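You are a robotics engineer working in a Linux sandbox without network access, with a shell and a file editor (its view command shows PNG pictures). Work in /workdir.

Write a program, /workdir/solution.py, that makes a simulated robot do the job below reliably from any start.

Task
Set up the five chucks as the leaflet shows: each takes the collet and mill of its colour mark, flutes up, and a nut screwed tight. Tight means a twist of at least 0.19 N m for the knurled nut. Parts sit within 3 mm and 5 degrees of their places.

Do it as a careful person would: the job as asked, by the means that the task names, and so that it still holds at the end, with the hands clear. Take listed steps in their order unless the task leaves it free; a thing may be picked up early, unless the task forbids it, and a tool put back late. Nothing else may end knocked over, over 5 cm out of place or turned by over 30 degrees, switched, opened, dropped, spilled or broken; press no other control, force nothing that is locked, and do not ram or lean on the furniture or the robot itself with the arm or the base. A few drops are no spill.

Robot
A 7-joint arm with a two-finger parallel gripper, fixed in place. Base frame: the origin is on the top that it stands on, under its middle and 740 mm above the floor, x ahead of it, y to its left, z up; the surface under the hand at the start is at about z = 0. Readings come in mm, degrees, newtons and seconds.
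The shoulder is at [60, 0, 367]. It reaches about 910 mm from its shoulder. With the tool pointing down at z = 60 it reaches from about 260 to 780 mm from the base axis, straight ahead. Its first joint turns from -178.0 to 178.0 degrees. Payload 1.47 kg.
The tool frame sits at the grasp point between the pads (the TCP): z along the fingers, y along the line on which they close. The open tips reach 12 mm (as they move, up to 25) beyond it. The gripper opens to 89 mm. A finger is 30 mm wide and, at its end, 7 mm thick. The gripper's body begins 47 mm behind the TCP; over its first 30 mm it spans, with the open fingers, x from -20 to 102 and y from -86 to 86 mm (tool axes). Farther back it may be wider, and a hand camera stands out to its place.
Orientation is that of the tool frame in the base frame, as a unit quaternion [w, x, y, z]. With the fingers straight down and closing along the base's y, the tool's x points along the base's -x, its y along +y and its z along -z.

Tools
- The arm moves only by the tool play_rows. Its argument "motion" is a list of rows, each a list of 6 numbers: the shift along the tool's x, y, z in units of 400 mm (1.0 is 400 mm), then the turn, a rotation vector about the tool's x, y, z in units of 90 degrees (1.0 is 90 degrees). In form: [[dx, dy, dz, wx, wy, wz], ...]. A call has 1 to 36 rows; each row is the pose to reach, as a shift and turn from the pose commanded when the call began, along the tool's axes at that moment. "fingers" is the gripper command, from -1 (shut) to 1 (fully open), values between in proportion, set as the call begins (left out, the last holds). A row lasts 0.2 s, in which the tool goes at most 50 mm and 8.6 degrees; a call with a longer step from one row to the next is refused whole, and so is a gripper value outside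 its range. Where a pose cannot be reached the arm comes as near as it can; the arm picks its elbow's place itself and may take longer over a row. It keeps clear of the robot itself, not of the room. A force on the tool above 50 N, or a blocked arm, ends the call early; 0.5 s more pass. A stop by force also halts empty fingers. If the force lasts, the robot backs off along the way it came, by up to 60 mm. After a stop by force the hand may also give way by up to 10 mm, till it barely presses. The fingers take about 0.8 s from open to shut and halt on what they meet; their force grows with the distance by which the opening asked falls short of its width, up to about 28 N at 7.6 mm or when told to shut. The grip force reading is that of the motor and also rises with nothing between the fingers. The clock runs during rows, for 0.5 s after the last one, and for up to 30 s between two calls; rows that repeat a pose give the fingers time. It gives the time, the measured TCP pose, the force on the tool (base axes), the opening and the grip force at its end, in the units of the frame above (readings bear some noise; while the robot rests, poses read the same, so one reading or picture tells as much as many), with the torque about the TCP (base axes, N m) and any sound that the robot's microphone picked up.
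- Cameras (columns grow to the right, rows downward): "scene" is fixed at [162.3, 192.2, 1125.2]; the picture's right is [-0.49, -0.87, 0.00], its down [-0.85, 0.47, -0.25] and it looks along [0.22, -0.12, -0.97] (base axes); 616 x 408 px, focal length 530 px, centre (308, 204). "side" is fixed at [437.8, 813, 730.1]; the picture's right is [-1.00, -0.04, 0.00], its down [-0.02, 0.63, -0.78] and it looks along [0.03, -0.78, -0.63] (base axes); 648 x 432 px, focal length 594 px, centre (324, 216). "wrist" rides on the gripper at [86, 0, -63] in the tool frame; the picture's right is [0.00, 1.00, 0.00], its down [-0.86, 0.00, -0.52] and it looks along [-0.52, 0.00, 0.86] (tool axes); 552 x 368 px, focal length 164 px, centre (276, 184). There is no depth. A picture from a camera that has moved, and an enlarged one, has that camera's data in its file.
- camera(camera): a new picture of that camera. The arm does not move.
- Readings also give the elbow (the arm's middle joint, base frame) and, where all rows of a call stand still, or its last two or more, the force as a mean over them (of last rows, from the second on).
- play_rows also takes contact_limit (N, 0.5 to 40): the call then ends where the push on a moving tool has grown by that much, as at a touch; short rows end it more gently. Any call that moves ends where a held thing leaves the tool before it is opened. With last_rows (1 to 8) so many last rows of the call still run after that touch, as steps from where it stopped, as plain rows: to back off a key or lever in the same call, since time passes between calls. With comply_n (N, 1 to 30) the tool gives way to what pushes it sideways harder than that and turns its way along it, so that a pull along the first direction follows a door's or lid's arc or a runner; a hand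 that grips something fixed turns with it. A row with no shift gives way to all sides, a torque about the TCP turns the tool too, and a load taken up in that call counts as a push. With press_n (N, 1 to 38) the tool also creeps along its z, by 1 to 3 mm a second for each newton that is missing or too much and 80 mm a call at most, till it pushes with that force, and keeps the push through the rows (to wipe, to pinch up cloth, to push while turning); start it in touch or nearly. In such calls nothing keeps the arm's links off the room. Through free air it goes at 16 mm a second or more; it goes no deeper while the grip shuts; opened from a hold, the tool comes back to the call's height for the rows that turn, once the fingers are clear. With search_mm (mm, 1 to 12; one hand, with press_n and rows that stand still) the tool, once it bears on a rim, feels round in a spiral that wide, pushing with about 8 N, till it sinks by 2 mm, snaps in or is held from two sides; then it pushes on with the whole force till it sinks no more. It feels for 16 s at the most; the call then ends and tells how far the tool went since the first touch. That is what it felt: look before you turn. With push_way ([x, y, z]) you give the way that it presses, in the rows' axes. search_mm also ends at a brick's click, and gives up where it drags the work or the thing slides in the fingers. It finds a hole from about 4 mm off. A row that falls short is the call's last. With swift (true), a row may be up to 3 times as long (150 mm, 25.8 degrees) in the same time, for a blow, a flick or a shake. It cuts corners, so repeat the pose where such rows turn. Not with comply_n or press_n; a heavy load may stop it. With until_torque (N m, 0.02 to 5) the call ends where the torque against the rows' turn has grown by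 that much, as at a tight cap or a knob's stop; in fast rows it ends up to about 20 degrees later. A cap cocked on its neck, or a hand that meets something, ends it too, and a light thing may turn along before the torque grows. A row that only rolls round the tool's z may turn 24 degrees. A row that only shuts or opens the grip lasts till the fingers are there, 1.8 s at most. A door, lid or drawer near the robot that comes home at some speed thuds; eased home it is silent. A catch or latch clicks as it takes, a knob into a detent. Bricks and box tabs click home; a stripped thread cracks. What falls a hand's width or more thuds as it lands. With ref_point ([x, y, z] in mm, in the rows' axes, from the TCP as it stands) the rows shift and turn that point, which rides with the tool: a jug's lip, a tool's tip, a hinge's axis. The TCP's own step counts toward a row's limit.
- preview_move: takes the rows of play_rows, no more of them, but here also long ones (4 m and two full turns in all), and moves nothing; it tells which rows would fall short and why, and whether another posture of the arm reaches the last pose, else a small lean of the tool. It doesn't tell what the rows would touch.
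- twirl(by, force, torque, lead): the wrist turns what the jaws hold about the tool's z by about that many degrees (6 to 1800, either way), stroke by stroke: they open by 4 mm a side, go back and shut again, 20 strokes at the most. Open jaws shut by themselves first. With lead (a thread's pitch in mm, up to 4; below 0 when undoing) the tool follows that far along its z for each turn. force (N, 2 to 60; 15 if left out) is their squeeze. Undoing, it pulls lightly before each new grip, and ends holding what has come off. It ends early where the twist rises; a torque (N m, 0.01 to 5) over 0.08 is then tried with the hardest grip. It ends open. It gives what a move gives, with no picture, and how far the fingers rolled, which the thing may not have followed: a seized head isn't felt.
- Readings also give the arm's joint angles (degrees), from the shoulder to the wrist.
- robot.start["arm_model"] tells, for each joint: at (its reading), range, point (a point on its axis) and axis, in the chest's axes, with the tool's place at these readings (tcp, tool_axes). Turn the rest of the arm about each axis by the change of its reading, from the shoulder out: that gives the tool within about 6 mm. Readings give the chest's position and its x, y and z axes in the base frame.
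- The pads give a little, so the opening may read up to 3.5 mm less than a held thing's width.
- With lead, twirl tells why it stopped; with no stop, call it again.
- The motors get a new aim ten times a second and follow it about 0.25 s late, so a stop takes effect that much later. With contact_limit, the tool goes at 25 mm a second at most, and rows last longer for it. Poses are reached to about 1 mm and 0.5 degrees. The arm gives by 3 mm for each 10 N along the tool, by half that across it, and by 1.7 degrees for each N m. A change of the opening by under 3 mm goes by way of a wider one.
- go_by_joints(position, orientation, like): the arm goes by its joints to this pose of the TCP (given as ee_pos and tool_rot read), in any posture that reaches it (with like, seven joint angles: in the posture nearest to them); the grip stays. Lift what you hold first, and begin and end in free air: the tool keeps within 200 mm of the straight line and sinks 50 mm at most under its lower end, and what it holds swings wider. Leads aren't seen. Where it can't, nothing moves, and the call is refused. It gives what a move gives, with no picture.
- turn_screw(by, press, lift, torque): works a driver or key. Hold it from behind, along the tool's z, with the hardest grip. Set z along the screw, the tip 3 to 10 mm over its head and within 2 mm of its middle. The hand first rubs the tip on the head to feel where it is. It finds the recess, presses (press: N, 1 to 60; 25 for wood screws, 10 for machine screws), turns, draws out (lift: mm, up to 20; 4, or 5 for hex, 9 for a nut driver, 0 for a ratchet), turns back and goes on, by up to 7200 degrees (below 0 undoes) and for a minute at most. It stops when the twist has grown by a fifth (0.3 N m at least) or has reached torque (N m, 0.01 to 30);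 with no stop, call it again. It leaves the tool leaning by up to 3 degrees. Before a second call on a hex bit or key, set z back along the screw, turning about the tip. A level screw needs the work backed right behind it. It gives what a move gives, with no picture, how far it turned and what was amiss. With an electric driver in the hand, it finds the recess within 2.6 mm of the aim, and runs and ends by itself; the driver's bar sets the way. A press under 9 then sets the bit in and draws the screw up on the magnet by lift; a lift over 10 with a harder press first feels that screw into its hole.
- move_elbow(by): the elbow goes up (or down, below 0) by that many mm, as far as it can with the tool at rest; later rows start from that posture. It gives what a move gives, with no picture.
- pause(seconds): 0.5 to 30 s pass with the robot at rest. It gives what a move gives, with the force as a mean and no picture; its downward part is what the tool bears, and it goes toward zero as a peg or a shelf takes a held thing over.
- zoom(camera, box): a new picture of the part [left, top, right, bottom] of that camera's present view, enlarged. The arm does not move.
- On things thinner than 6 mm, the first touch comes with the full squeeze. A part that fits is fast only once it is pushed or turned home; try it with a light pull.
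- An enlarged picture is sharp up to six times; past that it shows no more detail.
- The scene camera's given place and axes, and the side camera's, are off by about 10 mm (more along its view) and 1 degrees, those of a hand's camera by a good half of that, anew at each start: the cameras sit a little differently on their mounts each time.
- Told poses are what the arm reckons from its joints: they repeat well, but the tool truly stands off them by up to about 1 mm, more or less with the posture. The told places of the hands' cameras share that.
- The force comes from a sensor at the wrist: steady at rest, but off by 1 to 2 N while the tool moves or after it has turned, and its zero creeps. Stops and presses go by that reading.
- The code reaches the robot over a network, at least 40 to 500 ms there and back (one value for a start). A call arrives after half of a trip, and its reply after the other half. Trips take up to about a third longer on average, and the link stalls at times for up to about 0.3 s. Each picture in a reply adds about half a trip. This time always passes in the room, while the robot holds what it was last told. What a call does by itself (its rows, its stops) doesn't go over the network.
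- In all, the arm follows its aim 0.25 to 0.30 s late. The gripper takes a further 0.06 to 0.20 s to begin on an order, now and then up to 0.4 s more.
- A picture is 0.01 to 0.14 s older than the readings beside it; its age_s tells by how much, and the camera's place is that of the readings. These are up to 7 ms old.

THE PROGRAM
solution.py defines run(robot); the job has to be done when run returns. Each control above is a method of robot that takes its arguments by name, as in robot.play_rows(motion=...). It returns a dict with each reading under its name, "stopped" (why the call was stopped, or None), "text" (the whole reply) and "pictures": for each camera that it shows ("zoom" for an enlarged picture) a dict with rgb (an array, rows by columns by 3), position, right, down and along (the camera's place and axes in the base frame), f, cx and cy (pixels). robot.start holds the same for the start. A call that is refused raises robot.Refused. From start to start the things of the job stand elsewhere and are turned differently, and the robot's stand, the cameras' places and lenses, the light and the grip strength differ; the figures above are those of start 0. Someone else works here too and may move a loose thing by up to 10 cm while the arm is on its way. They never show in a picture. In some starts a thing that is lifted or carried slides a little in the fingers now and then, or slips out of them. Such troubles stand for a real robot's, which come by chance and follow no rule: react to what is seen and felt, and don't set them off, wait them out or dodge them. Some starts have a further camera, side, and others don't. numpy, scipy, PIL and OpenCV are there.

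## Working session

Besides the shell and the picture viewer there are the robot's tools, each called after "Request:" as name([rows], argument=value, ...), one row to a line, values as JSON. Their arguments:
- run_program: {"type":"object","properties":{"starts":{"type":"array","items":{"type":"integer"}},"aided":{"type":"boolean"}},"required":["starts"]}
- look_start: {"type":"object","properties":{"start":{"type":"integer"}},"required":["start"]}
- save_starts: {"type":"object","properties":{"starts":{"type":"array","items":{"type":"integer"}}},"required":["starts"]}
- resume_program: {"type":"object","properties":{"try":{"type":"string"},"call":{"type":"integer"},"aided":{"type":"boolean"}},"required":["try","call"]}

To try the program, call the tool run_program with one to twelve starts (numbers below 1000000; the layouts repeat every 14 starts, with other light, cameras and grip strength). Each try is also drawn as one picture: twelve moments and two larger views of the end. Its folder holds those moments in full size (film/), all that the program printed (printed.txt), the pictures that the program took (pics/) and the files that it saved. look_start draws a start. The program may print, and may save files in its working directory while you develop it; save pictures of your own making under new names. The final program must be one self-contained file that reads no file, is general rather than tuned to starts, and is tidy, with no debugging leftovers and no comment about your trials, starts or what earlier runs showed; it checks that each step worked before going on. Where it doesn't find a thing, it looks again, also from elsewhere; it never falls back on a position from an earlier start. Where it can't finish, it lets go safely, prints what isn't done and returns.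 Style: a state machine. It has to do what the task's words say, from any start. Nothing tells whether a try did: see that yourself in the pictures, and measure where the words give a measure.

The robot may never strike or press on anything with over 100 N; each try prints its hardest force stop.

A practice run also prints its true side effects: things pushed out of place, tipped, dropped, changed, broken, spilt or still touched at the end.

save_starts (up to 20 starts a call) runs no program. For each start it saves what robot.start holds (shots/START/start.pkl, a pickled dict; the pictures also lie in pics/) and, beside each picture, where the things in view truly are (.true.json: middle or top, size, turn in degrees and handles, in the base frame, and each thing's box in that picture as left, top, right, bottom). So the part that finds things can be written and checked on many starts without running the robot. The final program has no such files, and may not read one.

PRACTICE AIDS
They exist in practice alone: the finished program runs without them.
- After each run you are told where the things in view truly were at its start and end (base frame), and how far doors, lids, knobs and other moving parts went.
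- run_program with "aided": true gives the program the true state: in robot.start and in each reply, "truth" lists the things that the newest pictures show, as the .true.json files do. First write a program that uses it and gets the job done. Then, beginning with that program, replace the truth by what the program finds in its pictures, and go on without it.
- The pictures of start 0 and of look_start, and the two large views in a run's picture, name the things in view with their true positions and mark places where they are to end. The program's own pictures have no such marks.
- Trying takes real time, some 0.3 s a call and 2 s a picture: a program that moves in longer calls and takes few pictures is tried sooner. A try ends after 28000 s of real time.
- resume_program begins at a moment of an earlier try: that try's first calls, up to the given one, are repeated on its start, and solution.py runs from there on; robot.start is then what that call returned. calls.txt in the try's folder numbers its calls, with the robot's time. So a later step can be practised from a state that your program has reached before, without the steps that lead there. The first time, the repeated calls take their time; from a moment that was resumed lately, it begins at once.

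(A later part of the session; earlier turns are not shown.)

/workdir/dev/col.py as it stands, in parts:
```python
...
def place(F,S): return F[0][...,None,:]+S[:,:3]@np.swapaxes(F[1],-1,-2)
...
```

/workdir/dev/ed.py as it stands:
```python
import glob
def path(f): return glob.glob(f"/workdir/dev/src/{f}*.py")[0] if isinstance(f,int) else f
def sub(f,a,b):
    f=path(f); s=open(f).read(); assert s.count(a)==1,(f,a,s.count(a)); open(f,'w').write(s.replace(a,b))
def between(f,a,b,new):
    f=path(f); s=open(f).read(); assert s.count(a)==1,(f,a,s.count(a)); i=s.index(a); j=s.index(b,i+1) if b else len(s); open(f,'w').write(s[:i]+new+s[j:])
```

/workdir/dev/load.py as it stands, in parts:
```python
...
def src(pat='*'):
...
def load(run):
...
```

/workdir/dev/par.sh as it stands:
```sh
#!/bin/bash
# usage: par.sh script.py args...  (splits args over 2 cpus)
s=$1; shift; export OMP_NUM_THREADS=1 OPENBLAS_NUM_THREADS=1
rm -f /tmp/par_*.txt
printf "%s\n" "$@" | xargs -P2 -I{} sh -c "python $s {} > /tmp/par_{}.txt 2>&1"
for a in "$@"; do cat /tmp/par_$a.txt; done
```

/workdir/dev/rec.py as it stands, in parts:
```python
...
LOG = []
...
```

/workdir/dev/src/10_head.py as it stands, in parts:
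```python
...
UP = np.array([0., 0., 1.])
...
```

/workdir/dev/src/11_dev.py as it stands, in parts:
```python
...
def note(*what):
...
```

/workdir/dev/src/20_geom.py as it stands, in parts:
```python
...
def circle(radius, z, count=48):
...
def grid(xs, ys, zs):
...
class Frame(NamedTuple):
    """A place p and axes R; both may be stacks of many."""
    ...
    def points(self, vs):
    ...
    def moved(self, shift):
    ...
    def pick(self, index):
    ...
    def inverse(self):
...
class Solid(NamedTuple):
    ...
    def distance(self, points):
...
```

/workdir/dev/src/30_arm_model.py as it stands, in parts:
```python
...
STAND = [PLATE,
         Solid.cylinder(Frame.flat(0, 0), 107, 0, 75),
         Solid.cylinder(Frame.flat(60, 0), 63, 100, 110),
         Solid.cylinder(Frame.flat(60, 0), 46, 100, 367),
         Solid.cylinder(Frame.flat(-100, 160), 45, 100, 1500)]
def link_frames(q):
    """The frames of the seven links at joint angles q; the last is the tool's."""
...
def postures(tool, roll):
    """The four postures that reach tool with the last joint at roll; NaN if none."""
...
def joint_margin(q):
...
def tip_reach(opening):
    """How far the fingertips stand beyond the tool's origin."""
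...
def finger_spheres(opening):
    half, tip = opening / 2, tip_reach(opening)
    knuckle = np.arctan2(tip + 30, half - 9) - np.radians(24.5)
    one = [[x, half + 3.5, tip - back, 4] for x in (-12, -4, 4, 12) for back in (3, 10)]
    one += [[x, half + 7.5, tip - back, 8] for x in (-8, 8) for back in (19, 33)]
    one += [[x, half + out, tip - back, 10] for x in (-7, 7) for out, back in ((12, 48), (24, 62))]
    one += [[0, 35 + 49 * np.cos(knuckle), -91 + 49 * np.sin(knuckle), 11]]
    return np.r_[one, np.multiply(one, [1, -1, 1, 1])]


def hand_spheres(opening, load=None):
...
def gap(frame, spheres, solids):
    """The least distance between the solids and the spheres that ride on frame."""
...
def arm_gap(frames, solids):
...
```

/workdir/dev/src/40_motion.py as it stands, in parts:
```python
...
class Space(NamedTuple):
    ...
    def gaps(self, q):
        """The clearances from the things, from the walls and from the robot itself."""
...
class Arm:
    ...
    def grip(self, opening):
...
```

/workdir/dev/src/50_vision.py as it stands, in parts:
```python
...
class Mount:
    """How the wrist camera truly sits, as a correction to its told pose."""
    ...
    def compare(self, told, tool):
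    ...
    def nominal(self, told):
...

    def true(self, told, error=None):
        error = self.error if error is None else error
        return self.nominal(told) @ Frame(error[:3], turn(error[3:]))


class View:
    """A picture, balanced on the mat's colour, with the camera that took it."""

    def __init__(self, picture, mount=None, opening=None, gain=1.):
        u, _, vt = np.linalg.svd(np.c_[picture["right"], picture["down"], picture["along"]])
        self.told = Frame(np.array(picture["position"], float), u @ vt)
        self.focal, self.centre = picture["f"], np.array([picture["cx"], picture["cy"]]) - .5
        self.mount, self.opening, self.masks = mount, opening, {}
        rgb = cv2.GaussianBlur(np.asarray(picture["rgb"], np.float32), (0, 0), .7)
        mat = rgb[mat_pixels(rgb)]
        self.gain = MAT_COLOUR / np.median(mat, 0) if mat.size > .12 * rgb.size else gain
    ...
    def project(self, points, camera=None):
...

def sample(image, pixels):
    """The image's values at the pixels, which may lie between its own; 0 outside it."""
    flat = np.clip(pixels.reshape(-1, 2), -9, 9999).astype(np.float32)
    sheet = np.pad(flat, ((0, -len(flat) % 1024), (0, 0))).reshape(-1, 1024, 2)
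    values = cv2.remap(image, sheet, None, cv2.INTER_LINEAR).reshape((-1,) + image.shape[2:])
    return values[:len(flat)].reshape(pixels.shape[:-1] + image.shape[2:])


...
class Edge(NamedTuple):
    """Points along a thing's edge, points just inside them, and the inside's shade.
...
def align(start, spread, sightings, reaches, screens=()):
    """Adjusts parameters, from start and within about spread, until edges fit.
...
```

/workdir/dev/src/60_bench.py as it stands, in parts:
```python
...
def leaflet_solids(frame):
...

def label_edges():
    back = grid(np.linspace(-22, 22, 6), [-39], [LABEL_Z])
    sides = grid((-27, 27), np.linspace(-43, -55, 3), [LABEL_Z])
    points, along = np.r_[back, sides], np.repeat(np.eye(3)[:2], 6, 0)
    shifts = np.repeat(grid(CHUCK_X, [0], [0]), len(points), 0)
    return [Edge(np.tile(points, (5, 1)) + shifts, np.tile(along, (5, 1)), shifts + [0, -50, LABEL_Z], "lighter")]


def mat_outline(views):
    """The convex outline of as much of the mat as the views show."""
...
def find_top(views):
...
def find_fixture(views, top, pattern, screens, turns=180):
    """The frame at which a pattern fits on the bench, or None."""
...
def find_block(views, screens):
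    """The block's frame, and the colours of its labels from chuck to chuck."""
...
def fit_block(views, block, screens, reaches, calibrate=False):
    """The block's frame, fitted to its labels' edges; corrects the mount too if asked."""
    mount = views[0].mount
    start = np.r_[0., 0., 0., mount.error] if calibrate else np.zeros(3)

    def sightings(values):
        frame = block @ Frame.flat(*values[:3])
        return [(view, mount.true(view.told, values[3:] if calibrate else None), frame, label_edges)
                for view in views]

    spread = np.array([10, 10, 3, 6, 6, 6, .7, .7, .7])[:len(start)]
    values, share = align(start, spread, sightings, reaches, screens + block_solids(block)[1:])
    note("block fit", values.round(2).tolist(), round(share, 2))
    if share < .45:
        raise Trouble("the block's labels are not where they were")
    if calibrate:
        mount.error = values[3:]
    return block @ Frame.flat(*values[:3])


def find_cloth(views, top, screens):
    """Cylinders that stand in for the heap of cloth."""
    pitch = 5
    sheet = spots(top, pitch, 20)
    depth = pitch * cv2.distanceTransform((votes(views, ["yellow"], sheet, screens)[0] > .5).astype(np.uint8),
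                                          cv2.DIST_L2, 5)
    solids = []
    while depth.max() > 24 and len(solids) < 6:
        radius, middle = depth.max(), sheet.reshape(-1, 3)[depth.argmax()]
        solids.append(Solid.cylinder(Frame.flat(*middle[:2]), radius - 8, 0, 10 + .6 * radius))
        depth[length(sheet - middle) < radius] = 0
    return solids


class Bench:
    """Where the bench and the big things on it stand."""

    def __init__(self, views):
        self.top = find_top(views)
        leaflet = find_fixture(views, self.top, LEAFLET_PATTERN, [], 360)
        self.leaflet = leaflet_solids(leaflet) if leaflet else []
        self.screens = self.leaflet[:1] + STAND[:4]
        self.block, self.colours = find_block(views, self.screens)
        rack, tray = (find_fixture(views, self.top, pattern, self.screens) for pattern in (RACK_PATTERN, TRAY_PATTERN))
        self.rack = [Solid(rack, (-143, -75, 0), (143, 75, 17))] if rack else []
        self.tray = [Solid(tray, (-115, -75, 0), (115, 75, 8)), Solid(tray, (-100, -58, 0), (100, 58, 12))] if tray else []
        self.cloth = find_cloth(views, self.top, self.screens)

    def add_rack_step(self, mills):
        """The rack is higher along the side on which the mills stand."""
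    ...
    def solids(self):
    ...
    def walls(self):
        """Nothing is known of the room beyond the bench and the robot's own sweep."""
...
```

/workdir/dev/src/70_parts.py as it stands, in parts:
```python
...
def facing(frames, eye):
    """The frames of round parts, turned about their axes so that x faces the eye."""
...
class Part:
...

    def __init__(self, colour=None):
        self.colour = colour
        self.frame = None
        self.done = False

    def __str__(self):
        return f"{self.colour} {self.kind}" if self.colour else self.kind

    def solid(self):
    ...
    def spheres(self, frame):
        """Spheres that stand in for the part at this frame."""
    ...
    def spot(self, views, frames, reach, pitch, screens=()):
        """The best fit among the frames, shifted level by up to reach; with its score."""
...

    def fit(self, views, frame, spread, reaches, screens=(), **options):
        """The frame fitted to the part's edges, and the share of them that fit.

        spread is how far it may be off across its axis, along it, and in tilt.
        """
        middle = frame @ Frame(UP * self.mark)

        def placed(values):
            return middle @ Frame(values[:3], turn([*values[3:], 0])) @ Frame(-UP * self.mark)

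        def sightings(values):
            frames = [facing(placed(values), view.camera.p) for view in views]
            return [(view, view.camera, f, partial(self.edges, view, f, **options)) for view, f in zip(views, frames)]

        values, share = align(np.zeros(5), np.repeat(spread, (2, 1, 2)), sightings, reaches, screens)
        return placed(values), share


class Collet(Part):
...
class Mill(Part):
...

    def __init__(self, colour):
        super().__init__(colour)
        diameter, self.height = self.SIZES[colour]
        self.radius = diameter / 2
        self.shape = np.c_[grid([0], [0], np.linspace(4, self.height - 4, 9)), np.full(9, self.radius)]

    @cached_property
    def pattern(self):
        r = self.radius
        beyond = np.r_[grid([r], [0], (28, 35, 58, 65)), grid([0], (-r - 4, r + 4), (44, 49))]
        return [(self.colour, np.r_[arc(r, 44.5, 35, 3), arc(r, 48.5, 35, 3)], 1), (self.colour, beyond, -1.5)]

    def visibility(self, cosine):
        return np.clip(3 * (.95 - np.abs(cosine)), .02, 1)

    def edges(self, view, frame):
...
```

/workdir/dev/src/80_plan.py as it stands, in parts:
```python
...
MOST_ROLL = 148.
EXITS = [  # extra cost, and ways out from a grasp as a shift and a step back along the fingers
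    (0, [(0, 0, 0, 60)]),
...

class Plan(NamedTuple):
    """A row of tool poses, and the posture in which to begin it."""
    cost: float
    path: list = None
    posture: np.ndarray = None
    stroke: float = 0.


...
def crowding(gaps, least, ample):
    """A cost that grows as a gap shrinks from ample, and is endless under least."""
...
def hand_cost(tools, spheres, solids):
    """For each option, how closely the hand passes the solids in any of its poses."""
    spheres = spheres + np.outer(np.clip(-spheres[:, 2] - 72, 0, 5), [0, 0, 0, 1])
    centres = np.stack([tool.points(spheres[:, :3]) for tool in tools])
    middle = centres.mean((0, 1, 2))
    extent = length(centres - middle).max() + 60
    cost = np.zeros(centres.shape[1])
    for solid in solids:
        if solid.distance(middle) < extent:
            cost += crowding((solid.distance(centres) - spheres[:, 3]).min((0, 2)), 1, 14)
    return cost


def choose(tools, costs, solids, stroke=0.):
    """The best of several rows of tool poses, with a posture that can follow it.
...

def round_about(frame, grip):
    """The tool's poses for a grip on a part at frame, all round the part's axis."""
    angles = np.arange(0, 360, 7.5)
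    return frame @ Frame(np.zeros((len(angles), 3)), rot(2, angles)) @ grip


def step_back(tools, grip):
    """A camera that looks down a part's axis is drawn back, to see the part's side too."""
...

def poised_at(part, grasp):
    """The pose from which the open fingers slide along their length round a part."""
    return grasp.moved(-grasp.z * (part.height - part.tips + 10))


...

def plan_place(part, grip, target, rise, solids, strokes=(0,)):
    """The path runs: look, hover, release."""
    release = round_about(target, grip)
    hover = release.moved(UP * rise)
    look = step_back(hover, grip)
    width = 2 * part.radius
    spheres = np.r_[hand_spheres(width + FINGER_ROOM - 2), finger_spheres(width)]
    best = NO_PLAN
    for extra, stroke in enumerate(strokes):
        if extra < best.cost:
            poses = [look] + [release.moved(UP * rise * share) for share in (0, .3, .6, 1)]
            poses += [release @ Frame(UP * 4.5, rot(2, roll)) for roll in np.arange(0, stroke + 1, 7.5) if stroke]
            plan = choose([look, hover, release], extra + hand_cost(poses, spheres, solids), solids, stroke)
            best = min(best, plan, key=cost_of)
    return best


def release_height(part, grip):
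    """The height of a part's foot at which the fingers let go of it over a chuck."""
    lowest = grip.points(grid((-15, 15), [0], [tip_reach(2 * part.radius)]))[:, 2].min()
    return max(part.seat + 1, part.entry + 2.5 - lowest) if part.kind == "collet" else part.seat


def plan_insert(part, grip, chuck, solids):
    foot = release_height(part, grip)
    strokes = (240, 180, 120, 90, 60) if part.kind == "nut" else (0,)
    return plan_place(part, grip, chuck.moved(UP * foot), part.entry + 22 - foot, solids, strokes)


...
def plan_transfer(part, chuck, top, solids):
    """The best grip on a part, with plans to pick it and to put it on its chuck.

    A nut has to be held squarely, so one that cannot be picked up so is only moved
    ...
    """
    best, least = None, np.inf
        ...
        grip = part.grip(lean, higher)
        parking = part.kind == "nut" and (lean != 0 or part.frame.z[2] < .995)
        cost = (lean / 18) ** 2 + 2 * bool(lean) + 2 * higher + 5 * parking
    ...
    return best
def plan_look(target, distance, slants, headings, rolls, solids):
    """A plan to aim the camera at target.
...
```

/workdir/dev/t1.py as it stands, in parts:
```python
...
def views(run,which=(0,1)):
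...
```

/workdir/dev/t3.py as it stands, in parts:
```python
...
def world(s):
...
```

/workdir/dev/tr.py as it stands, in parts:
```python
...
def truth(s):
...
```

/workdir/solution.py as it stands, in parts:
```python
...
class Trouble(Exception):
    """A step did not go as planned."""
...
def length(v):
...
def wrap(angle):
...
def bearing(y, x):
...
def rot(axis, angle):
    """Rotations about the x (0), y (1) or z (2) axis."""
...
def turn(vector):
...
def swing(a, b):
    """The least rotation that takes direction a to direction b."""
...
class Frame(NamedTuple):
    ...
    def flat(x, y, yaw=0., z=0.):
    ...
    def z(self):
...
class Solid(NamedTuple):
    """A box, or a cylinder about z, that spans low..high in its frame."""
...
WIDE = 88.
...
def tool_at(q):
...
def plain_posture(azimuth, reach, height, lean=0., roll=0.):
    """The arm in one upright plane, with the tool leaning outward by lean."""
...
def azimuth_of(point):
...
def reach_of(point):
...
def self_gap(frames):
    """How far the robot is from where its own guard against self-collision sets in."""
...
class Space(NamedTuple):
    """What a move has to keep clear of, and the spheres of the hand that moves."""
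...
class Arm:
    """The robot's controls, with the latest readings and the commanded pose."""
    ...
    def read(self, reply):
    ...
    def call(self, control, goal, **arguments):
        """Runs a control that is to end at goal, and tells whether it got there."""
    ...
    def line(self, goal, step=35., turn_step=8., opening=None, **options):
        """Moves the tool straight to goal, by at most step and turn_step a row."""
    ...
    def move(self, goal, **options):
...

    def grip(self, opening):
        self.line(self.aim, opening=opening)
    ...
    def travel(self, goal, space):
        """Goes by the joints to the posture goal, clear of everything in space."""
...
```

```bash
cd /workdir/dev && python - <<'EOF'
from ed import *
between(80,"def poised_at(","def plan_place(",'''def lowest_tip(part, grip):
    """How far above a held part's foot the fingers end."""
    return grip.points(grid((-15, 15), [0], [tip_reach(2 * part.radius)]))[:, 2].min()


def plan_pick(part, grip, solids):
    """The path runs: look, hover, lifted, grasp."""
    width = 2 * part.radius
    empty = np.r_[hand_spheres(width + FINGER_ROOM), finger_spheres(width)]
    laden = hand_spheres(width, part.spheres(grip.inverse()) - [0, 0, 0, 3])
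    grasps = round_about(facing(part.frame, part.frame.p + [1, 0, 1e3]), grip)
    free = np.flatnonzero((np.abs(grasps.R[:, 2, 1]) < .1) & np.isfinite(hand_cost([grasps], empty, solids)))
    over = max(part.lift, part.height + 3 - lowest_tip(part, grip))
    best = NO_PLAN
    for extra, rise, exits in ((0, part.lift, BACKWARD), (1, part.lift, UPWARD), (3, over, SIDEWAYS)):
        if len(free) and extra + 4 < best.cost:
            grasp, exits = grasps.pick(np.repeat(free, len(exits))), np.tile(exits, (len(free), 1))
            lifted = grasp.moved(UP * rise)
            passed = [lifted.moved(share * (exits[:, :3] - grasp.z * exits[:, 3:])) for share in (0, .3, .6, 1)]
            look = step_back(passed[-1], grip)
            costs = extra + hand_cost([look, grasp] + passed, empty, solids) + hand_cost(passed, laden, solids) / 4
            best = min(best, choose([look, passed[-1], lifted, grasp], costs, solids), key=cost_of)
    return best


''')
between(80,"EXITS = [","\n\nclass Plan",'''# Ways out from a grasp, each as a shift and a step back along the fingers.
BACKWARD = [(0, 0, 0, 60)]
UPWARD = [(0, 0, 45, 30), (0, 0, 80, 0)]
SIDEWAYS = [(*way, 0) for way in circle(60, 25, 8)]
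''')
between(80,"    lowest = grip.points(grid((-15","\n\n\ndef plan_insert",'''    return max(part.seat + 1, part.entry + 2.5 - lowest_tip(part, grip)) if part.kind == "collet" else part.seat''')
EOF
cat > t5.py <<'EOF'
from t3 import *
for s,c in ((4,'green'),(13,'white'),(6,'green')):
    B,P=world(s); p=[x for x in P if x.kind=='collet' and x.colour==c][0]
    S=B.solids()+STAND+[o.solid() for o in P if o is not p]+B.walls(); print(s)
    for lean in (0,10,20,30,38,45,52,60,-20,-30,-38,-45,-52,-60):
        g=p.grip(lean,3.5); G=round_about(p.frame,g); H=hand_spheres(44)
        hg=np.minimum(gap(G,H,S),gap(G.moved(UP*20),H,S))
        Q=postures(Frame(G.p[:,None],G.R[:,None]),np.arange(-170,170,1.)).reshape(48,-1,7); o=[]
        for k in np.flatnonzero(hg>-6):
            q=Q[k][joint_margin(Q[k])>3]
            if len(q):
                ag=arm_gap(link_frames(q),S); ok=ag>0
                if ok.any(): j=np.flatnonzero(ok)[q[ok,3].argmax()]; o.append('%d:h%.0f a%.0f q4=%.0f q7=%.0f'%(k,hg[k],ag[j],q[j,3],q[j,6]))
        print('  ',lean,' | '.join(o[:5]))
EOF
python t5.py
```

```text
4
   0 
   10 38:h0 a18 q4=28 q7=81 | 39:h-2 a14 q4=39 q7=74 | 40:h-5 a11 q4=44 q7=66
   20 39:h-1 a27 q4=49 q7=79 | 40:h-1 a22 q4=56 q7=71
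   30 40:h-2 a35 q4=62 q7=78 | 41:h-5 a27 q4=69 q7=71
   38 38:h-5 a62 q4=36 q7=95 | 41:h-4 a37 q4=72 q7=77
   45 38:h-1 a52 q4=28 q7=99 | 41:h-4 a43 q4=74 q7=83
   52 
   60 39:h-6 a18 q4=46 q7=103
   -20 15:h-1 a27 q4=49 q7=-101 | 16:h-1 a22 q4=56 q7=-109
   -30 16:h-2 a35 q4=62 q7=-102 | 17:h-5 a27 q4=69 q7=-109
   -38 14:h-5 a62 q4=36 q7=-85 | 17:h-4 a37 q4=72 q7=-103
   -45 17:h-4 a43 q4=74 q7=-97
   -52 
   -60 
13
   0 
   10 
   20 
   30 37:h-2 a15 q4=34 q7=54
   38 36:h5 a30 q4=36 q7=69 | 37:h-4 a18 q4=49 q7=61
   45 36:h4 a34 q4=45 q7=76
   52 36:h4 a37 q4=48 q7=83
   60 36:h4 a38 q4=49 q7=92
   -20 
   -30 13:h-2 a15 q4=34 q7=-126
   -38 12:h5 a30 q4=36 q7=-111 | 13:h-4 a18 q4=49 q7=-119
   -45 12:h2 a34 q4=45 q7=-104
   -52 
   -60 
6
   0 0:h-3 a6 q4=34 q7=5 | 10:h-2 a6 q4=34 q7=-70 | 11:h-3 a6 q4=34 q7=-78 | 21:h-5 a6 q4=34 q7=-153 | 22:h-3 a6 q4=34 q7=-160
   10 41:h-5 a17 q4=54 q7=62
   20 
   30 38:h0 a63 q4=43 q7=94
   38 38:h7 a55 q4=38 q7=98 | 39:h-1 a57 q4=55 q7=93
   45 38:h11 a35 q4=25 q7=102 | 39:h3 a38 q4=54 q7=97 | 40:h-4 a44 q4=66 q7=92
   52 39:h6 a19 q4=50 q7=101 | 40:h-1 a28 q4=65 q7=96
   60 40:h0 a12 q4=62 q7=102 | 41:h-6 a29 q4=74 q7=99
   -20 
   -30 14:h0 a63 q4=43 q7=-86
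   -38 14:h-0 a55 q4=38 q7=-82 | 15:h-1 a57 q4=55 q7=-87
   -45 16:h-4 a44 q4=66 q7=-88
   -52 
   -60 
```

```bash
cd /workdir/dev && python - <<'EOF'
from ed import *
between(80,"    spheres = spheres + np.outer(np.clip(","    centres = np.stack","    doubt = np.clip(-spheres[:, 2] - 72, 0, 6)\n")
sub(80,"""            cost += crowding((solid.distance(centres) - spheres[:, 3]).min((0, 2)), 1, 14)
""","""            gaps = solid.distance(centres).min(0) - spheres[:, 3]
            cost += np.where(gaps.min(1) < 1, np.inf, 2 * crowding((gaps - doubt).min(1), -5, 14))
""")
sub(80,'''def round_about(frame, grip):''','''def round_about(frame, grip, pitch):''')
sub(80,"angles = np.arange(0, 360, 7.5)","angles = np.arange(0, 360, pitch)")
sub(80,"part.frame.p + [1, 0, 1e3]), grip)","part.frame.p + [1, 0, 1e3]), grip, 3.75)")
sub(80,"release = round_about(target, grip)","release = round_about(target, grip, 7.5)")
sub(80,"np.abs(grasps.R[:, 2, 1]) < .1","np.abs(grasps.R[:, 2, 1]) < .05")
sub(30,"one += [[0, 35 + 49 * np.cos(knuckle), -91 + 49 * np.sin(knuckle), 11]]","one += [[0, 33 + 49 * np.cos(knuckle), -91 + 49 * np.sin(knuckle), 10.5]]")
EOF
timeout 570 ./par.sh t3.py 4 13 6 3; python -c "
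from load import *
for t in truth(4): print(t)" | cut -c1-220 | head -8; python -c "
from load import *
print([t['name'] for t in truth(4)])"
```

```text
== 4
   green collet [789.  20.   0.] the hand cannot get at the green collet
   white collet [849. 263.] lean 38 hi 0 pick 5.9 place 7.8 [ 44.  55. -25.  94.  -2.   1.  36.] [-37.   0.  47.] [2, 3] t20+1
   nut [ 175. -105.] lean -20 hi 0 pick 7.5 place 1.1 [  8. -14. -47. 170. -27.  42.   2.] [20. -5. 56.] [3, 1] t15+0
   nut [188.  70.] lean -30 hi 0 pick 2.1 place 1.4 [ 37.   3. -11. 161.   3.  46.   0.] [28. 11. 52.] [3, 1] t11+0
== 13
   white collet [ 650. -540.] lean 52 hi 0 pick 14.4 place 7.4 [ -1.  77. -42.  63. -18.  36.  95.] [42. 42. 25.] [2, 4] t13+1
   red mill [ 730. -153.] lean 0 hi 0 pick 0.0 place 0.0 [-13.  54.  -0.  61.   0.  65. -13.] [ 0.  0. 60.] [4, 1] t0+2
   nut [  15. -212.] lean 0 hi 0 pick 8.7 place 3.8 [-28.  16. -65. 164.  60.  17. -24.] [-42. -42.  25.] [2, 2] t5+0
   nut [  98. -175.] lean -20 hi 0 pick 6.1 place 1.1 [-133.   -9.   50.  166.   22.   41.    2.] [ -5. -20.  56.] [2, 1] t10+0
== 6
   green collet [776.  62.] lean 38 hi 0 pick 5.6 place 6.4 [ 35.  71. -23.  50. -17.  67. 106.] [-12.  35.  47.] [2, 2] t5+0
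   white collet [866. 100.] lean 30 hi 0 pick 2.4 place 7.6 [ 28.  51. -20.  92.   3.  12.  28.] [-29.   6.  52.] [2, 3] t7+1
   nut [ 107. -199.] lean 0 hi 0 pick 10.6 place 2.4 [-147.   25.   87.  160.  124.  -31.  -66.] [ 0.  0. 60.] [3, 4] t6+1
== 3
   red collet [777. 188.] lean 30 hi 0 pick 8.0 place 6.9 [ -9.  42.  19. 104.  29.  14. -68.] [-21. -21.  52.] [1, 1] t5+0
   blue collet [817. -52.] lean -30 hi 0 pick 2.8 place 2.9 [  16.   63.  -19.   63.  -15.   45. -102.] [-15.  26.  52.] [3, 2] t6+2
   nut [ 200. -205.] lean 0 hi 0 pick 5.1 place 5.4 [-82. -12.  32. 173.  21.  18.  -6.] [ 0.  0. 60.] [2, 2] t2+0
   nut [265. -84.] lean 0 hi 0 pick 6.6 place 5.6 [  38.   24.  -76.  156. -126.  -29.   11.] [ 0.  0. 60.] [2, 3] t2+1
   nut [176. -18.] lean -30 hi 0 pick 3.3 place 1.6 [ 56.  -1. -63. 166.  -4.  44.   0.] [30. -2. 52.] [3, 2] t11+1
{'name': 'chuck setting block', 'centre': [400.0, 64.0, 46.0], 'size': [420.0, 120.0, 92.0], 'yaw': -136.0, 'tilt': 0, 'foot_top_z': [0.0, 92.0], 'box': [295, 157, 438, 223]}
{'name': 'red-topped collet', 'centre': [517.0, 0.0, 20.0], 'size': [32.0, 32.0, 40.0], 'yaw': 40.0, 'tilt': 0, 'foot_top_z': [0.0, 40.0], 'box': [339, 146, 350, 159]}
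{'name': 'red-banded mill', 'centre': [624.0, 337.0, 47.0], 'size': [12.0, 12.0, 83.0], 'yaw': -135.0, 'tilt': 0, 'foot_top_z': [5.0, 88.0], 'box': [250, 217, 256, 226]}
{'name': 'yellow-topped collet', 'centre': [534.0, 448.0, 20.0], 'size': [32.0, 32.0, 40.0], 'yaw': -3.0, 'tilt': 0, 'foot_top_z': [0.0, 40.0], 'box': [253, 266, 264, 278]}
{'name': 'yellow-banded mill', 'centre': [783.0, 179.0, 41.0], 'size': [8.0, 8.0, 72.0], 'yaw': -135.0, 'tilt': 0, 'foot_top_z': [5.0, 77.0]}
{'name': 'green-topped collet', 'centre': [789.0, 20.0, 20.0], 'size': [32.0, 32.0, 40.0], 'yaw': 90.0, 'tilt': 0, 'foot_top_z': [0.0, 40.0], 'box': [262, 109, 272, 122]}
{'name': 'green-banded mill', 'centre': [704.0, 258.0, 51.0], 'size': [16.0, 16.0, 92.0], 'yaw': -135.0, 'tilt': 0, 'foot_top_z': [5.0, 97.0], 'box': [242, 179, 250, 192]}
{'name': 'blue-topped collet', 'centre': [624.0, 102.0, 20.0], 'size': [32.0, 32.0, 40.0], 'yaw': 10.0, 'tilt': 0, 'foot_top_z': [0.0, 40.0], 'box': [292, 155, 303, 168]}
['chuck setting block', 'red-topped collet', 'red-banded mill', 'yellow-topped collet', 'yellow-banded mill', 'green-topped collet', 'green-banded mill', 'blue-topped collet', 'blue-banded mill', 'white-topped collet', 'white-banded mill', 'knurled nut', 'knurled nut', 'knurled nut', 'knurled nut', 'knurled nut']
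```

```bash
cd /workdir/dev && python - <<'EOF'
from t1 import *
for s in (0,3,5,8,12):
    V,m=views(f'008_start{s}',(0,1,2)); g=np.array([v.gain*np.ones(3) for v in V]); print(s,np.percentile(g[:,1],[0,25,50,75,100]).round(2).tolist(),(g[:,0]/g[:,1]).std().round(3))
L=pickle.load(open('/workdir/runs/006_start7/log.pkl','rb'))
print(L[0].keys())
for l in L:
    t=str(l.get('r',{}).get('text','')) if 'r' in l else ''
    if 'stop' in t: print([x for x in t.split('\n') if 'stop' in x or 'torque' in x or 'sound' in x or 'rolled' in x], l['r']['stopped'])
EOF
cat /workdir/runs/006_start7/printed.txt | tail -30 | cut -c1-250
```

```text
0 [0.75, 0.81, 0.83, 0.84, 0.94] 0.005
3 [0.75, 0.79, 0.84, 0.88, 0.92] 0.004
5 [0.76, 0.9, 0.94, 0.96, 1.16] 0.008
8 [0.77, 0.85, 0.94, 1.14, 1.21] 0.007
12 [0.99, 1.17, 1.21, 1.25, 1.36] 0.006
dict_keys(['cam', 'pic', 'p', 'R', 'q', 'opening'])
grip 10.0 [433.9, 334.6, 52.4] F [0.4, -0.1, 0.0] T [0.0, 0.05, -0.04] o 31.7 27.7 q7 -1.5 ['mean force: [0.38, -0.02, 0.07]']
lift 11.8 [434.0, 333.8, 180.4] F [0.8, -0.3, -1.4] T [0.06, 0.11, -0.05] o 31.7 27.3 q7 -2.4 []
over 14.1 [515.2, 169.4, 159.7] F [0.5, 0.0, -1.2] T [-0.01, 0.07, -0.05] o 31.7 27.8 q7 -24.9 []
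   truth [('red-topped collet', [515.0, 169.0, 127.0], 0, 101.0, [107.0, 148.0])]
in 16.7 [514.7, 170.3, 118.2] F [0.1, -0.6, -1.3] T [0.01, -0.06, -0.01] o 31.7 27.7 q7 -26.4 []
   truth [('red-topped collet', [515.0, 170.0, 86.0], 0, 102.0, [66.0, 106.0])]
open 18.0 [514.7, 170.4, 118.2] F [0.1, -0.2, 0.4] T [0.03, 0.02, 0.0] o 45.2 0.1 q7 -26.3 ['mean force: [0.14, -0.31, -0.15]']
   truth [('red-topped collet', [515.0, 170.0, 82.0], 0, 103.0, [62.0, 102.0])]
push 21.9 [515.2, 170.5, 127.4] F [0.0, 0.4, 0.6] T [-0.04, -0.05, 0.0] o 13.9 0.1 q7 -26.5 ["stopped in row 1: the force on the tool changed by as much as was asked; the commanded pose now lies on the row's line, as far along as the tool got"]
   truth [('red-topped collet', [516.0, 170.0, 82.0], 0, 103.0, [62.0, 102.0])]
down 27.6 [623.9, 337.6, 85.6] F [-0.3, 0.3, 0.0] T [-0.03, -0.05, 0.02] o 39.9 0.0 q7 -97.1 []
grip 28.9 [623.7, 337.4, 85.2] F [-0.2, 0.6, 0.1] T [-0.01, -0.1, 0.03] o 11.9 27.4 q7 -97.1 ['mean force: [-0.4, 0.4, -0.02]']
lift 30.7 [624.1, 337.2, 199.3] F [-0.1, 0.3, -1.5] T [-0.04, -0.01, 0.02] o 11.9 27.8 q7 -99.0 []
   truth [('red-banded mill', [624.0, 337.0, 161.0], 0, -135.0, [119.0, 202.0])]
   truth [('red-banded mill', [516.0, 169.0, 151.0], 0, -135.0, [110.0, 193.0])]
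in 36.3 [516.7, 170.2, 141.9] F [-0.5, -0.5, 0.3] T [0.01, 0.01, 0.01] o 11.9 28.2 q7 -109.0 ["stopped in row 2: the force on the tool changed by as much as was asked; the commanded pose now lies on the row's line, as far along as the tool got"]
   truth [('red-banded mill', [516.0, 170.0, 104.0], 0, -135.0, [62.0, 145.0])]
search 53.9 [512.6, 172.3, 140.9] F [2.7, -8.4, 10.1] T [-0.23, 0.0, -0.03] o 11.9 27.9 q7 -106.7 ['mean force: [-0.39, -0.65, 6.71]', 'the tool went since the first touch: [-4.1, 1.9, -1.1]']
   truth [('red-banded mill', [514.0, 171.0, 104.0], 4, -130.0, [62.0, 146.0])]
open 56.2 [512.7, 172.3, 140.9] F [0.2, -0.2, 0.1] T [0.02, 0.03, 0.0] o 39.9 0.0 q7 -106.6 ['mean force: [0.22, -0.3, 0.19]']
   truth [('red-banded mill', [516.0, 169.0, 104.0], 0, -131.0, [62.0, 145.0])]
down 62.9 [274.3, 99.0, 28.3] F [0.6, -0.2, 0.0] T [0.03, 0.09, -0.03] o 70.0 0.1 q7 15.2 []
grip 64.7 [274.7, 99.1, 28.0] F [0.8, 0.4, 0.2] T [-0.05, 0.1, -0.02] o 54.1 28.2 q7 15.1 ['mean force: [0.29, 0.1, 0.51]']
lift 67.4 [274.5, 99.8, 200.0] F [0.1, 0.0, -1.2] T [-0.01, 0.02, -0.02] o 54.1 27.6 q7 -33.0 []
   truth [('knurled nut', [517.0, 170.0, 174.0], 1, 76.0, [163.0, 185.0])]
in 74.0 [515.2, 169.2, 113.2] F [0.5, -0.2, -2.1] T [0.0, 0.06, 0.04] o 54.1 28.0 q7 -13.2 ["stopped in row 1: the force on the tool changed by as much as was asked; the commanded pose now lies on the row's line, as far along as the tool got"]
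   truth [('knurled nut', [515.0, 169.0, 96.0], 0, 77.0, [85.0, 107.0])]
twirl 146.2 [515.6, 170.3, 109.0] F [-0.1, 0.1, -0.4] T [-0.01, -0.02, 0.01] o 67.7 0.2 q7 101.5 ['mean force: [-0.07, 0.18, -0.42]', 'fingers rolled: 1068.0', 'strokes: 8', 'stopped: the twist at the wrist rose to the torque asked for']
   truth [('knurled nut', [515.0, 169.0, 91.0], 0, 77.0, [81.0, 102.0])]
102.72752904891968
```

```bash
cd /workdir/dev && python - <<'EOF'
from ed import *
# Eyes
sub(50,"def sample(image, pixels):",'''class Eyes:
    """Takes pictures with the wrist camera."""

    def __init__(self, arm):
        self.arm, self.mount, self.gain = arm, Mount(), 1.
        self.lens = self.view(arm.robot.start["pictures"]["wrist"])
        self.size = np.array(self.lens.rgb.shape[1::-1])

    def view(self, picture):
        view = View(picture, self.mount, self.arm.opening, self.gain)
        self.mount.compare(view.told, self.arm.tool)
        return view

    def whole(self):
        view = self.view(self.arm.robot.camera(camera="wrist")["pictures"]["wrist"])
        self.gain = view.gain
        return view

    def zoom(self, middle, share):
        """The part of the picture round middle that is this share of it wide and high."""
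        middle = np.clip(middle, share / 2, 1 - share / 2)
        box = np.r_[(middle - share / 2) * self.size, (middle + share / 2) * self.size]
        return self.view(self.arm.robot.zoom(camera="wrist", box=[round(v) for v in box.tolist()])["pictures"]["zoom"])

    def on(self, points):
        """As large a picture as takes in these points."""
        camera = self.arm.tool @ WRIST_CAMERA @ self.mount.correction()
        places = np.clip(self.lens.project(points, camera) / self.size, 0, 1)
        return self.zoom((places.min(0) + places.max(0)) / 2, max(np.ptp(places, axis=0).max(), 1 / 6))


def sample(image, pixels):''')
between(50,"    def true(self, told, error=None):","\n\nclass View",'''    def correction(self, error=None):
        error = self.error if error is None else error
        return Frame(error[:3], turn(error[3:]))

    def true(self, told, error=None):
        return self.nominal(told) @ self.correction(error)
''')
# leaflet fit
sub(60,"def label_edges():",'''def panel_edges():
    sides = grid((-210, 210), [0], np.linspace(20, 280, 10))
    ends = grid(np.linspace(-190, 190, 10), [0], (0, 297))
    along = np.repeat([UP, [1, 0, 0]], 20, 0)
    return [Edge(np.r_[sides, ends], along, np.tile(UP * 150, (40, 1)), "lighter")]


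def label_edges():''')
sub(60,"def find_cloth(",'''def fit_leaflet(views, leaflet):
    def sightings(values):
        return [(view, view.camera, leaflet @ Frame.flat(*values) @ PANEL, panel_edges) for view in views]

    values, share = align(np.zeros(3), np.array([8, 8, 2]), sightings, (10, 6))
    note("leaflet fit", values.round(1).tolist(), round(share, 2))
    return leaflet @ Frame.flat(*values)


def find_cloth(''')
sub(60,"leaflet_solids(leaflet) if leaflet else []","leaflet_solids(fit_leaflet(views, leaflet)) if leaflet else []")
sub(70,'''    def __init__(self, colour=None):
        self.colour = colour
        self.frame = None
        self.done = False

    def __str__(self):
        return f"{self.colour} {self.kind}" if self.colour else self.kind
''','''    def __init__(self, colour):
        self.colour = colour
        self.frame = None
        self.askew = False
        self.done = False
        self.failures = 0

    def __str__(self):
        return f"{self.kind} of the {self.colour} chuck"

    def surroundings(self, frame, margin):
        """Points that enclose the part at this frame, with a margin."""
        rims = frame.points(np.r_[circle(self.radius, 0, 8), circle(self.radius, self.height, 8)])
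        return (rims[:, None] + circle(margin, 0, 8)).reshape(-1, 3)
''')
sub(80,"(lean != 0 or part.frame.z[2] < .995)","(lean != 0 or part.askew)")
EOF
cat > src/90_job.py <<'EOF'
# ----------------------------------------------------------------- the job

MOST_FAILURES = 7
THREAD_LEAD = 1.5
TIGHT = .3
BLIND = Solid(Frame.flat(0, 0), (-2e3, -2e3, -100), (2e3, 2e3, 290))


class State(Enum):
    SURVEY = auto()
    CALIBRATE = auto()
    MAP = auto()
    CHOOSE = auto()
    APPROACH = auto()
    GRASP = auto()
    CARRY = auto()
    PARK = auto()
    INSERT = auto()
    TIGHTEN = auto()
    VERIFY = auto()
    RECOVER = auto()
    RETIRE = auto()
    END = auto()


def stations(outline):
    """Postures high over the known mat, by azimuth, from which to survey it."""
    found = {}
    for azimuth, reach in product(range(-140, 75, 30), range(340, 450, 20)):
        q = plain_posture(azimuth, reach, 400, 20)
        inside = cv2.pointPolygonTest(outline, tool_at(q).p[:2].tolist(), True)
        if inside > 105 and self_gap(link_frames(q)) > 5:
            found[azimuth] = q
    return found


class Job:
    """The state machine. Each state is the method of its name and returns the next state."""

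    def __init__(self, robot):
        self.arm = Arm(robot)
        self.eyes = Eyes(self.arm)
        self.overview = [View(picture) for picture in robot.start["pictures"].values()]
        self.parts = [kind(colour) for kind in (Collet, Mill, Nut) for colour in COLOURS]
        self.bench = None
        self.wide_views, self.views = [], []
        self.part = self.grip = self.pick = self.place = None
        self.parking = False
        self.held = None   # the part's frame in the tool's, while it is in the hand
        self.way_out = []  # poses that lead the hand back into free air

    def run(self):
        state = State.SURVEY
        while state is not State.END:
            note("state", state.name, str(self.part))
            try:
                state = getattr(self, state.name.lower())()
            except Trouble as trouble:
                print(f"{state.name.lower()}: {trouble}")
                note("trouble", state.name, str(trouble))
                state = State.RETIRE if state is State.RECOVER or self.part is None else State.RECOVER

    # -- the surroundings

    def things(self, without=None):
        parts = [part.solid() for part in self.parts if part.frame and part is not without]
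        return self.bench.solids() + STAND + parts

    def obstacles(self):
        return self.things(self.part) + self.bench.walls()

    def go(self, posture):
        if self.bench is None:
            space = Space([BLIND], [], hand_spheres(WIDE))
        elif self.held:
            hand = hand_spheres(self.arm.opening, self.part.spheres(self.held))
            space = Space(self.things(self.part), self.bench.walls(), hand)
        else:
            space = Space(self.things(), self.bench.walls(), hand_spheres(self.arm.opening))
        self.arm.travel(posture, space)

    def look_at(self, points, distance, slants, headings, rolls):
        """A list with a view of the points, or none; angles count from their azimuth."""
        middle = points.mean(0)
        headings, rolls = (azimuth_of(middle) + np.array(angles) for angles in (headings, rolls))
        plan = plan_look(middle, distance, slants, headings, rolls, self.things() + self.bench.walls())
        if plan.path is None:
            return []
        self.go(plan.posture)
        return [self.eyes.on(points)]

    def sight(self, part, frame, reach):
        """Where a part that should be within reach of frame truly is."""
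        views = [self.eyes.on(part.surroundings(frame, reach + 10))]
        return part.locate(views, frame, reach)

    def back_out(self):
        while self.way_out:
            self.arm.move(self.way_out.pop(), step=20)

    def holding(self):
        return abs(self.arm.opening - 2 * self.part.radius + .5) < 3

    def release(self):
        self.part.frame, self.held = self.arm.tool @ self.held, None
        self.arm.grip(2 * self.part.radius + FINGER_ROOM - 2)

    def over(self, foot):
        """The tool's pose at which the held part stands upright with its foot there."""
        axes = swing((self.arm.aim @ self.held).z, UP) @ self.arm.aim.R
        return Frame(foot - axes @ self.held.p, axes)

    def foot_height(self):
        return (self.arm.tool @ self.held).p[2]

    # -- the states

    def survey(self):
        """Sweeps the wrist camera over the whole bench."""
        if self.bench is None:
            self.arm.move(self.arm.aim.moved(UP * max(0, 380 - self.arm.tool.p[2])), opening=WIDE)
        self.wide_views, self.views, visited = [], [], []
        while True:
            ahead = {azimuth: q for azimuth, q in stations(mat_outline(self.overview + self.wide_views)).items()
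                     if azimuth not in visited}
            if not ahead:
                return State.MAP if self.bench else State.CALIBRATE
            visited.append(min(ahead, key=lambda azimuth: abs(azimuth - azimuth_of(self.arm.tool.p))))
            self.go(ahead[visited[-1]])
            if self.arm.opening < WIDE - 3:
                self.arm.grip(WIDE)
            self.wide_views.append(self.eyes.whole())
            self.views += [self.eyes.zoom((.5, row), .5) for row in (.27, .66)]

    def calibrate(self):
        """Finds how the wrist camera sits, by looking at the block from several sides."""
        self.bench = Bench(self.wide_views, self.views)
        block = self.bench.block
        labels = block.points(grid((-220, 220), (-80, -10), [LABEL_Z]))
        views = []
        for slant, heading, roll in ((0, 0, 85), (35, 90, 40), (35, 0, 0), (-20, 0, 0), (35, -90, -40), (0, 0, -85)):
            near = np.array([0, -1, 1, -2, 2])
            views += self.look_at(labels, 290, slant + 10 * near[:3], heading + 25 * near, roll + 15 * near)
        block = fit_block(self.views, block, self.bench.screens, (12, 7, 4), calibrate=True)
        block = fit_block(self.views + views, block, self.bench.screens, (14, 10, 7, 4), calibrate=True)
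        fit_block(self.views + views, block, self.bench.screens, (2, 1.5), calibrate=True)
        self.views += views
        return State.MAP

    def map(self):
        """Works out where the fixtures and the loose parts are."""
        self.bench = Bench(self.wide_views, self.views)
        for rack in self.bench.rack[:1]:
            corners = rack.frame.points(grid((-150, 150), (-80, 80), (20, 70)))
            for heading in (-30, 30):
                self.views += self.look_at(corners, 300, (40, 30, -40), heading + np.array([0, -20, 20]), (0, -30, 30))
        self.find_parts()
        self.bench.add_rack_step([part for part in self.parts if part.kind == "mill" and part.frame])
        return State.CHOOSE

    def choose(self):
        """Takes the parts in the leaflet's order; one that gave trouble waits for the others of its kind."""
        given_up = {part.colour for part in self.parts if part.failures >= MOST_FAILURES}
        waiting = [part for part in self.parts if not part.done and part.colour not in given_up]
        if not waiting:
            return State.RETIRE
        self.part = min((part for part in waiting if part.kind == waiting[0].kind),
                        key=lambda part: (part.failures, abs(reach_of(part.frame.p) - 450) if part.frame else np.inf))
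        if self.part.frame is None:
            self.part.failures += 1
            return State.SURVEY
        return State.APPROACH

    def approach(self):
        """Plans the transfer, goes to the part and looks where it is now."""
        part = self.part
        self.grip, self.pick, self.place, self.parking = plan_transfer(
            part, self.bench.chuck(part.colour), self.bench.top, self.obstacles())
        note("plan", self.grip, self.pick, self.place, self.parking)
        self.arm.grip(2 * part.radius + FINGER_ROOM)
        self.go(self.pick.posture)
        expected, part.frame = part.frame, None
        part.frame = self.sight(part, expected, 15)
        shift = part.frame.p - expected.p
        if length(shift) > 8:
            return State.APPROACH
        self.pick = self.pick._replace(path=[tool.moved(shift) for tool in self.pick.path])
        return State.GRASP

    def grasp(self):
        """Goes down round the part, closes on it and lifts it."""
        arm, part = self.arm, self.part
        _, hover, lifted, grasp = self.pick.path
        arm.move(hover)
        for back, tool in ((hover, lifted), (lifted, grasp)):
            self.way_out.append(back)
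            if not arm.line(tool, contact_limit=5):
                raise Trouble(f"the hand met something on its way to the {part}")
        expected, part.frame = part.frame, None
        part.frame = self.sight(part, expected, 5)
        shift = part.frame.p - expected.p
        self.way_out = [hover.moved(shift), lifted.moved(shift)]
        if length(shift) > .7:
            arm.line(grasp.moved(shift), contact_limit=5)
        arm.grip(0)
        if not self.holding():
            raise Trouble(f"the fingers did not close on the {part}")
        held = arm.tool.inverse() @ part.frame
        self.held = Frame(held.p * [1, 0, 1], swing(held.z, held.z * [1, 0, 1]) @ held.R)
        self.back_out()
        return State.CARRY

    def carry(self):
        self.go(self.place.posture)
        if not self.holding():
            raise Trouble(f"the {self.part} has left the fingers")
        return State.PARK if self.parking else State.INSERT

    def park(self):
        """Stands the part on the mat, to be gripped anew."""
        _, hover, release = self.place.path
        foot = (release @ self.grip.inverse()).p
        self.way_out = [self.over(foot + hover.p - release.p)]
        self.arm.move(self.way_out[0])
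        self.arm.line(self.over(foot - UP * 4), contact_limit=3)
        self.release()
        self.part.frame, self.part.askew = Frame(foot), False
        self.back_out()
        return State.APPROACH

    def aim_at_chuck(self):
        """Looks how the part sits in the hand and where its chuck is; gives the latter."""
        part, bench = self.part, self.bench
        labels = bench.block.points(grid((-200, 200), (-70, -25), [LABEL_Z]))
        bench.block = fit_block([self.eyes.on(labels)], bench.block, bench.screens, (5, 3, 1.5))
        chuck = bench.chuck(part.colour)
        in_hand = self.arm.tool @ self.held
        views = [self.eyes.on(np.r_[part.surroundings(in_hand, 6), chuck.points(circle(26, 95, 8))])]
        self.held = self.arm.tool.inverse() @ part.locate_held(views, in_hand)
        if part.kind == "mill":
            chuck = Collet(part.colour).locate(views, chuck.moved(UP * Collet.seat), 3)
        note("aim", self.held, chuck)
        return chuck.p * [1, 1, 0]

    def insert(self):
        """Lowers the part onto its chuck until it is felt to be home."""
        arm, part = self.arm, self.part
        axis = self.aim_at_chuck()
        home = release_height(part, self.held.inverse())
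        self.way_out = [self.over(axis + UP * (part.entry + 22))]
        arm.move(self.way_out[0])
        arm.move(self.over(axis + UP * (part.entry + 5)))
        arm.line(self.over(axis + UP * (home - (0 if part.kind == "collet" else 2))), contact_limit=4)
        note("foot", self.foot_height(), home)
        if part.kind == "mill" and self.foot_height() > part.entry - 4:
            down = (-UP @ arm.aim.R).tolist()
            arm.call("play_rows", arm.aim, motion=[[0] * 6] * 10, press_n=5, search_mm=3, push_way=down)
            arm.aim = arm.tool
            arm.line(arm.aim.moved(UP * (home - 2 - self.foot_height())), contact_limit=4)
            note("foot", self.foot_height(), home)
        if self.foot_height() > home + {"collet": 12, "mill": 25, "nut": 3}[part.kind]:
            raise Trouble(f"the {part} does not go home")
        self.release()
        part.frame = Frame(axis + UP * part.seat)
        return State.TIGHTEN if part.kind == "nut" else State.VERIFY

    def tighten(self):
        """Screws the nut down stroke by stroke, until the wrist feels that it is tight."""
        arm, part = self.arm, self.part
        start = Frame(np.r_[part.frame.p[:2], arm.tool.p[2]], swing(arm.aim.z, -UP) @ arm.aim.R)
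        turned = 0.
        while True:
            arm.move(start.moved(-UP * THREAD_LEAD * turned / 360))
            arm.grip(0)
            idle = arm.torque[2]
            roll = arm.roll(self.place.stroke, 23, THREAD_LEAD, until_torque=.12)
            note("stroke", roll, idle, arm.torque[2], arm.force)
            while roll < self.place.stroke - 3 and abs(arm.torque[2] - idle) < TIGHT:
                roll += arm.roll(2, 2, THREAD_LEAD)
                note("creep", roll, idle, arm.torque[2], arm.force)
            twist = abs(arm.torque[2] - idle)
            turned += roll
            arm.grip(2 * part.radius + FINGER_ROOM - 2)
            if twist >= TIGHT:
                break
            if turned > 2000:
                raise Trouble(f"the {part} does not get tight")
            arm.roll(-roll, 23, 0)
        note("tight", turned, twist)
        part.frame = part.frame.moved(-UP * 4.5)
        self.way_out = [arm.aim.moved(UP * 70)]
        return State.VERIFY

    def verify(self):
        """Draws the hand back and looks whether the part sits as it should."""
        part = self.part
        self.back_out()
        seat = part.frame
        seen = self.sight(part, seat, 5)
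        note("verify", seen.p - seat.p)
        part.done = True
        return State.CHOOSE

    def recover(self):
        """Gets the hand back into free air after a step has failed."""
        self.part.failures += 1
        if self.held and self.holding():
            self.back_out()
            return State.CARRY if self.part.failures < MOST_FAILURES else State.RETIRE
        if self.held:
            self.held = self.part.frame = None
        self.arm.grip(2 * self.part.radius + FINGER_ROOM)
        self.back_out()
        return State.CHOOSE

    def retire(self):
        """Takes the hand clear of the work and tells what is left undone."""
        try:
            self.go(plain_posture(azimuth_of(self.arm.tool.p), 440, 400, 20))
            self.eyes.on(self.bench.block.points(grid((-220, 220), (-70, 70), (35, 150))))
        except Trouble as trouble:
            print(f"retire: {trouble}")
        for part in self.parts:
            if not part.done:
                print(f"not done: the {part}")
        return State.END


def run(robot):
    Job(robot).run()
EOF
python - <<'EOF'
from ed import *
sub(40,"    def grip(self, opening):",'''    def roll(self, angle, step, lead=0., **options):
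        """Turns the tool about its z, advancing by lead a turn; gives how far it turned."""
        start, joint = self.aim, self.q[6]
        shares = np.linspace(0, 1, int(np.ceil(abs(angle) / step)) + 1)[1:]
        goal = start @ Frame(UP * lead * angle / 360, rot(2, angle))
        rows = np.outer(shares, [0, 0, lead * angle / 360 / 400, 0, 0, angle / 90])
        if not self.call("play_rows", goal, motion=rows.tolist(), **options):
            x, y, _ = self.tool.R[:, 0] @ start.R
            angle = self.q[6] - joint + wrap(bearing(y, x) - self.q[6] + joint)
            self.aim = start @ Frame(UP * lead * angle / 360, rot(2, angle))
        return angle

    def grip(self, opening):''')
sub(60,'''    def __init__(self, views):
        self.top = find_top(views)
        leaflet = find_fixture(views, self.top, LEAFLET_PATTERN, [], 360)''','''    def __init__(self, wide_views, views):
        self.top = find_top(wide_views)
        leaflet = find_fixture(wide_views, self.top, LEAFLET_PATTERN, [], 360)''')
sub(60,'''        self.block, self.colours = find_block(views, self.screens)
''','''        block, self.colours = find_block(views, self.screens)
        self.block = fit_block(views, block, self.screens, (7, 4, 2))
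''')
sub(60,"    if share < .45:\n","    if share < .1:\n")
sub(70,"    def fit(self, views, frame, spread",'''    def locate(self, views, frame, reach):
        """Where the part rests, within reach of frame."""
        frame, score = self.spot(views, [frame], reach, 1)
        frame, share = self.fit(views, frame, (3, .01, .01), (4, 2, 1))
        note("locate", str(self), frame, score, share)
        if score < .2:
            raise Trouble(f"the {self} is not where it was")
        return frame

    def locate_held(self, views, frame):
        """Where the part is in the fingers."""
        fitted, share = self.fit(views, frame, (1, 1, .5), (4, 2, 1))
        note("held", str(self), frame, fitted, share)
        return fitted

    def fit(self, views, frame, spread''')
EOF
cat > hook.py <<'EOF'

# ---- development only: parts from the truth
def _find_parts(self):
    seen = {}; nuts = []
    for l in LOG[getattr(self, '_n', 0):]:
        for t in l['reply'].get('truth', []):
            if 'nut' in t['name']:
                nuts = [n for n in nuts if length(np.subtract(n['centre'], t['centre'])) > 20] + [t]
            else: seen[t['name']] = t
    nuts = [n for n in nuts if n['centre'][2] < 60]
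    for p in self.parts:
        if p.done: continue
        t = (nuts.pop() if nuts else None) if p.kind == 'nut' else next((t for n, t in seen.items() if p.colour in n and p.kind in n), None)
        p.frame = t and Frame(np.array(t['centre']) - UP * p.height / 2)
        if t: p.askew = t['tilt'] > 4
Job.find_parts = _find_parts
_survey = Job.survey
def _survey2(self):
    self._n = len(LOG)
    if sum(n[1:3] == ('state', 'SURVEY') for n in NOTES) > 3: return State.RETIRE
    return _survey(self)
Job.survey = _survey2
EOF
cat > mk.sh <<'EOF'
#!/bin/bash
cd /workdir/dev; cat src/*.py rec.py "$@" > ../solution.py; python -c "
import ast;ast.parse(open('/workdir/solution.py').read())"; wc -l ../solution.py
EOF
chmod +x mk.sh; ./mk.sh hook.py; python - <<'EOF'
from load import *
exec(src())
for a in range(-140,75,30): print(a,[int(self_gap(link_frames(plain_posture(a,r,400,20)))) for r in range(340,510,20)])
L=load('008_start0'); print([('truth' in l['reply'],l['name']) for l in L[:6]])
EOF
```

```text
1776 ../solution.py
-140 [79, 68, 60, 54, 51, 51, 49, 48, 47]
-110 [29, 29, 27, 26, 26, 29, 36, 44, 55]
-80 [-46, -37, -24, -8, 8, 26, 43, 55, 69]
-50 [-86, -72, -55, -37, -18, 0, 18, 38, 57]
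-20 [-24, -18, -13, -5, 5, 18, 32, 47, 63]
10 [60, 57, 56, 58, 62, 68, 73, 77, 84]
40 [112, 113, 113, 112, 105, 100, 97, 96, 97]
70 [95, 98, 94, 93, 93, 93, 93, 93, 93]
[(True, 'start'), (True, 'play_rows'), (True, 'go_by_joints'), (True, 'zoom'), (True, 'zoom'), (True, 'zoom')]
```

```bash
cd /workdir/dev && python - <<'EOF'
from ed import *
sub(90,"range(340, 450, 20)):","(440, 465, 490, 410, 380, 350)):")
sub(90,"found[azimuth] = q","found.setdefault(azimuth, q)")
EOF
./mk.sh hook.py
```

```text
1776 ../solution.py
```

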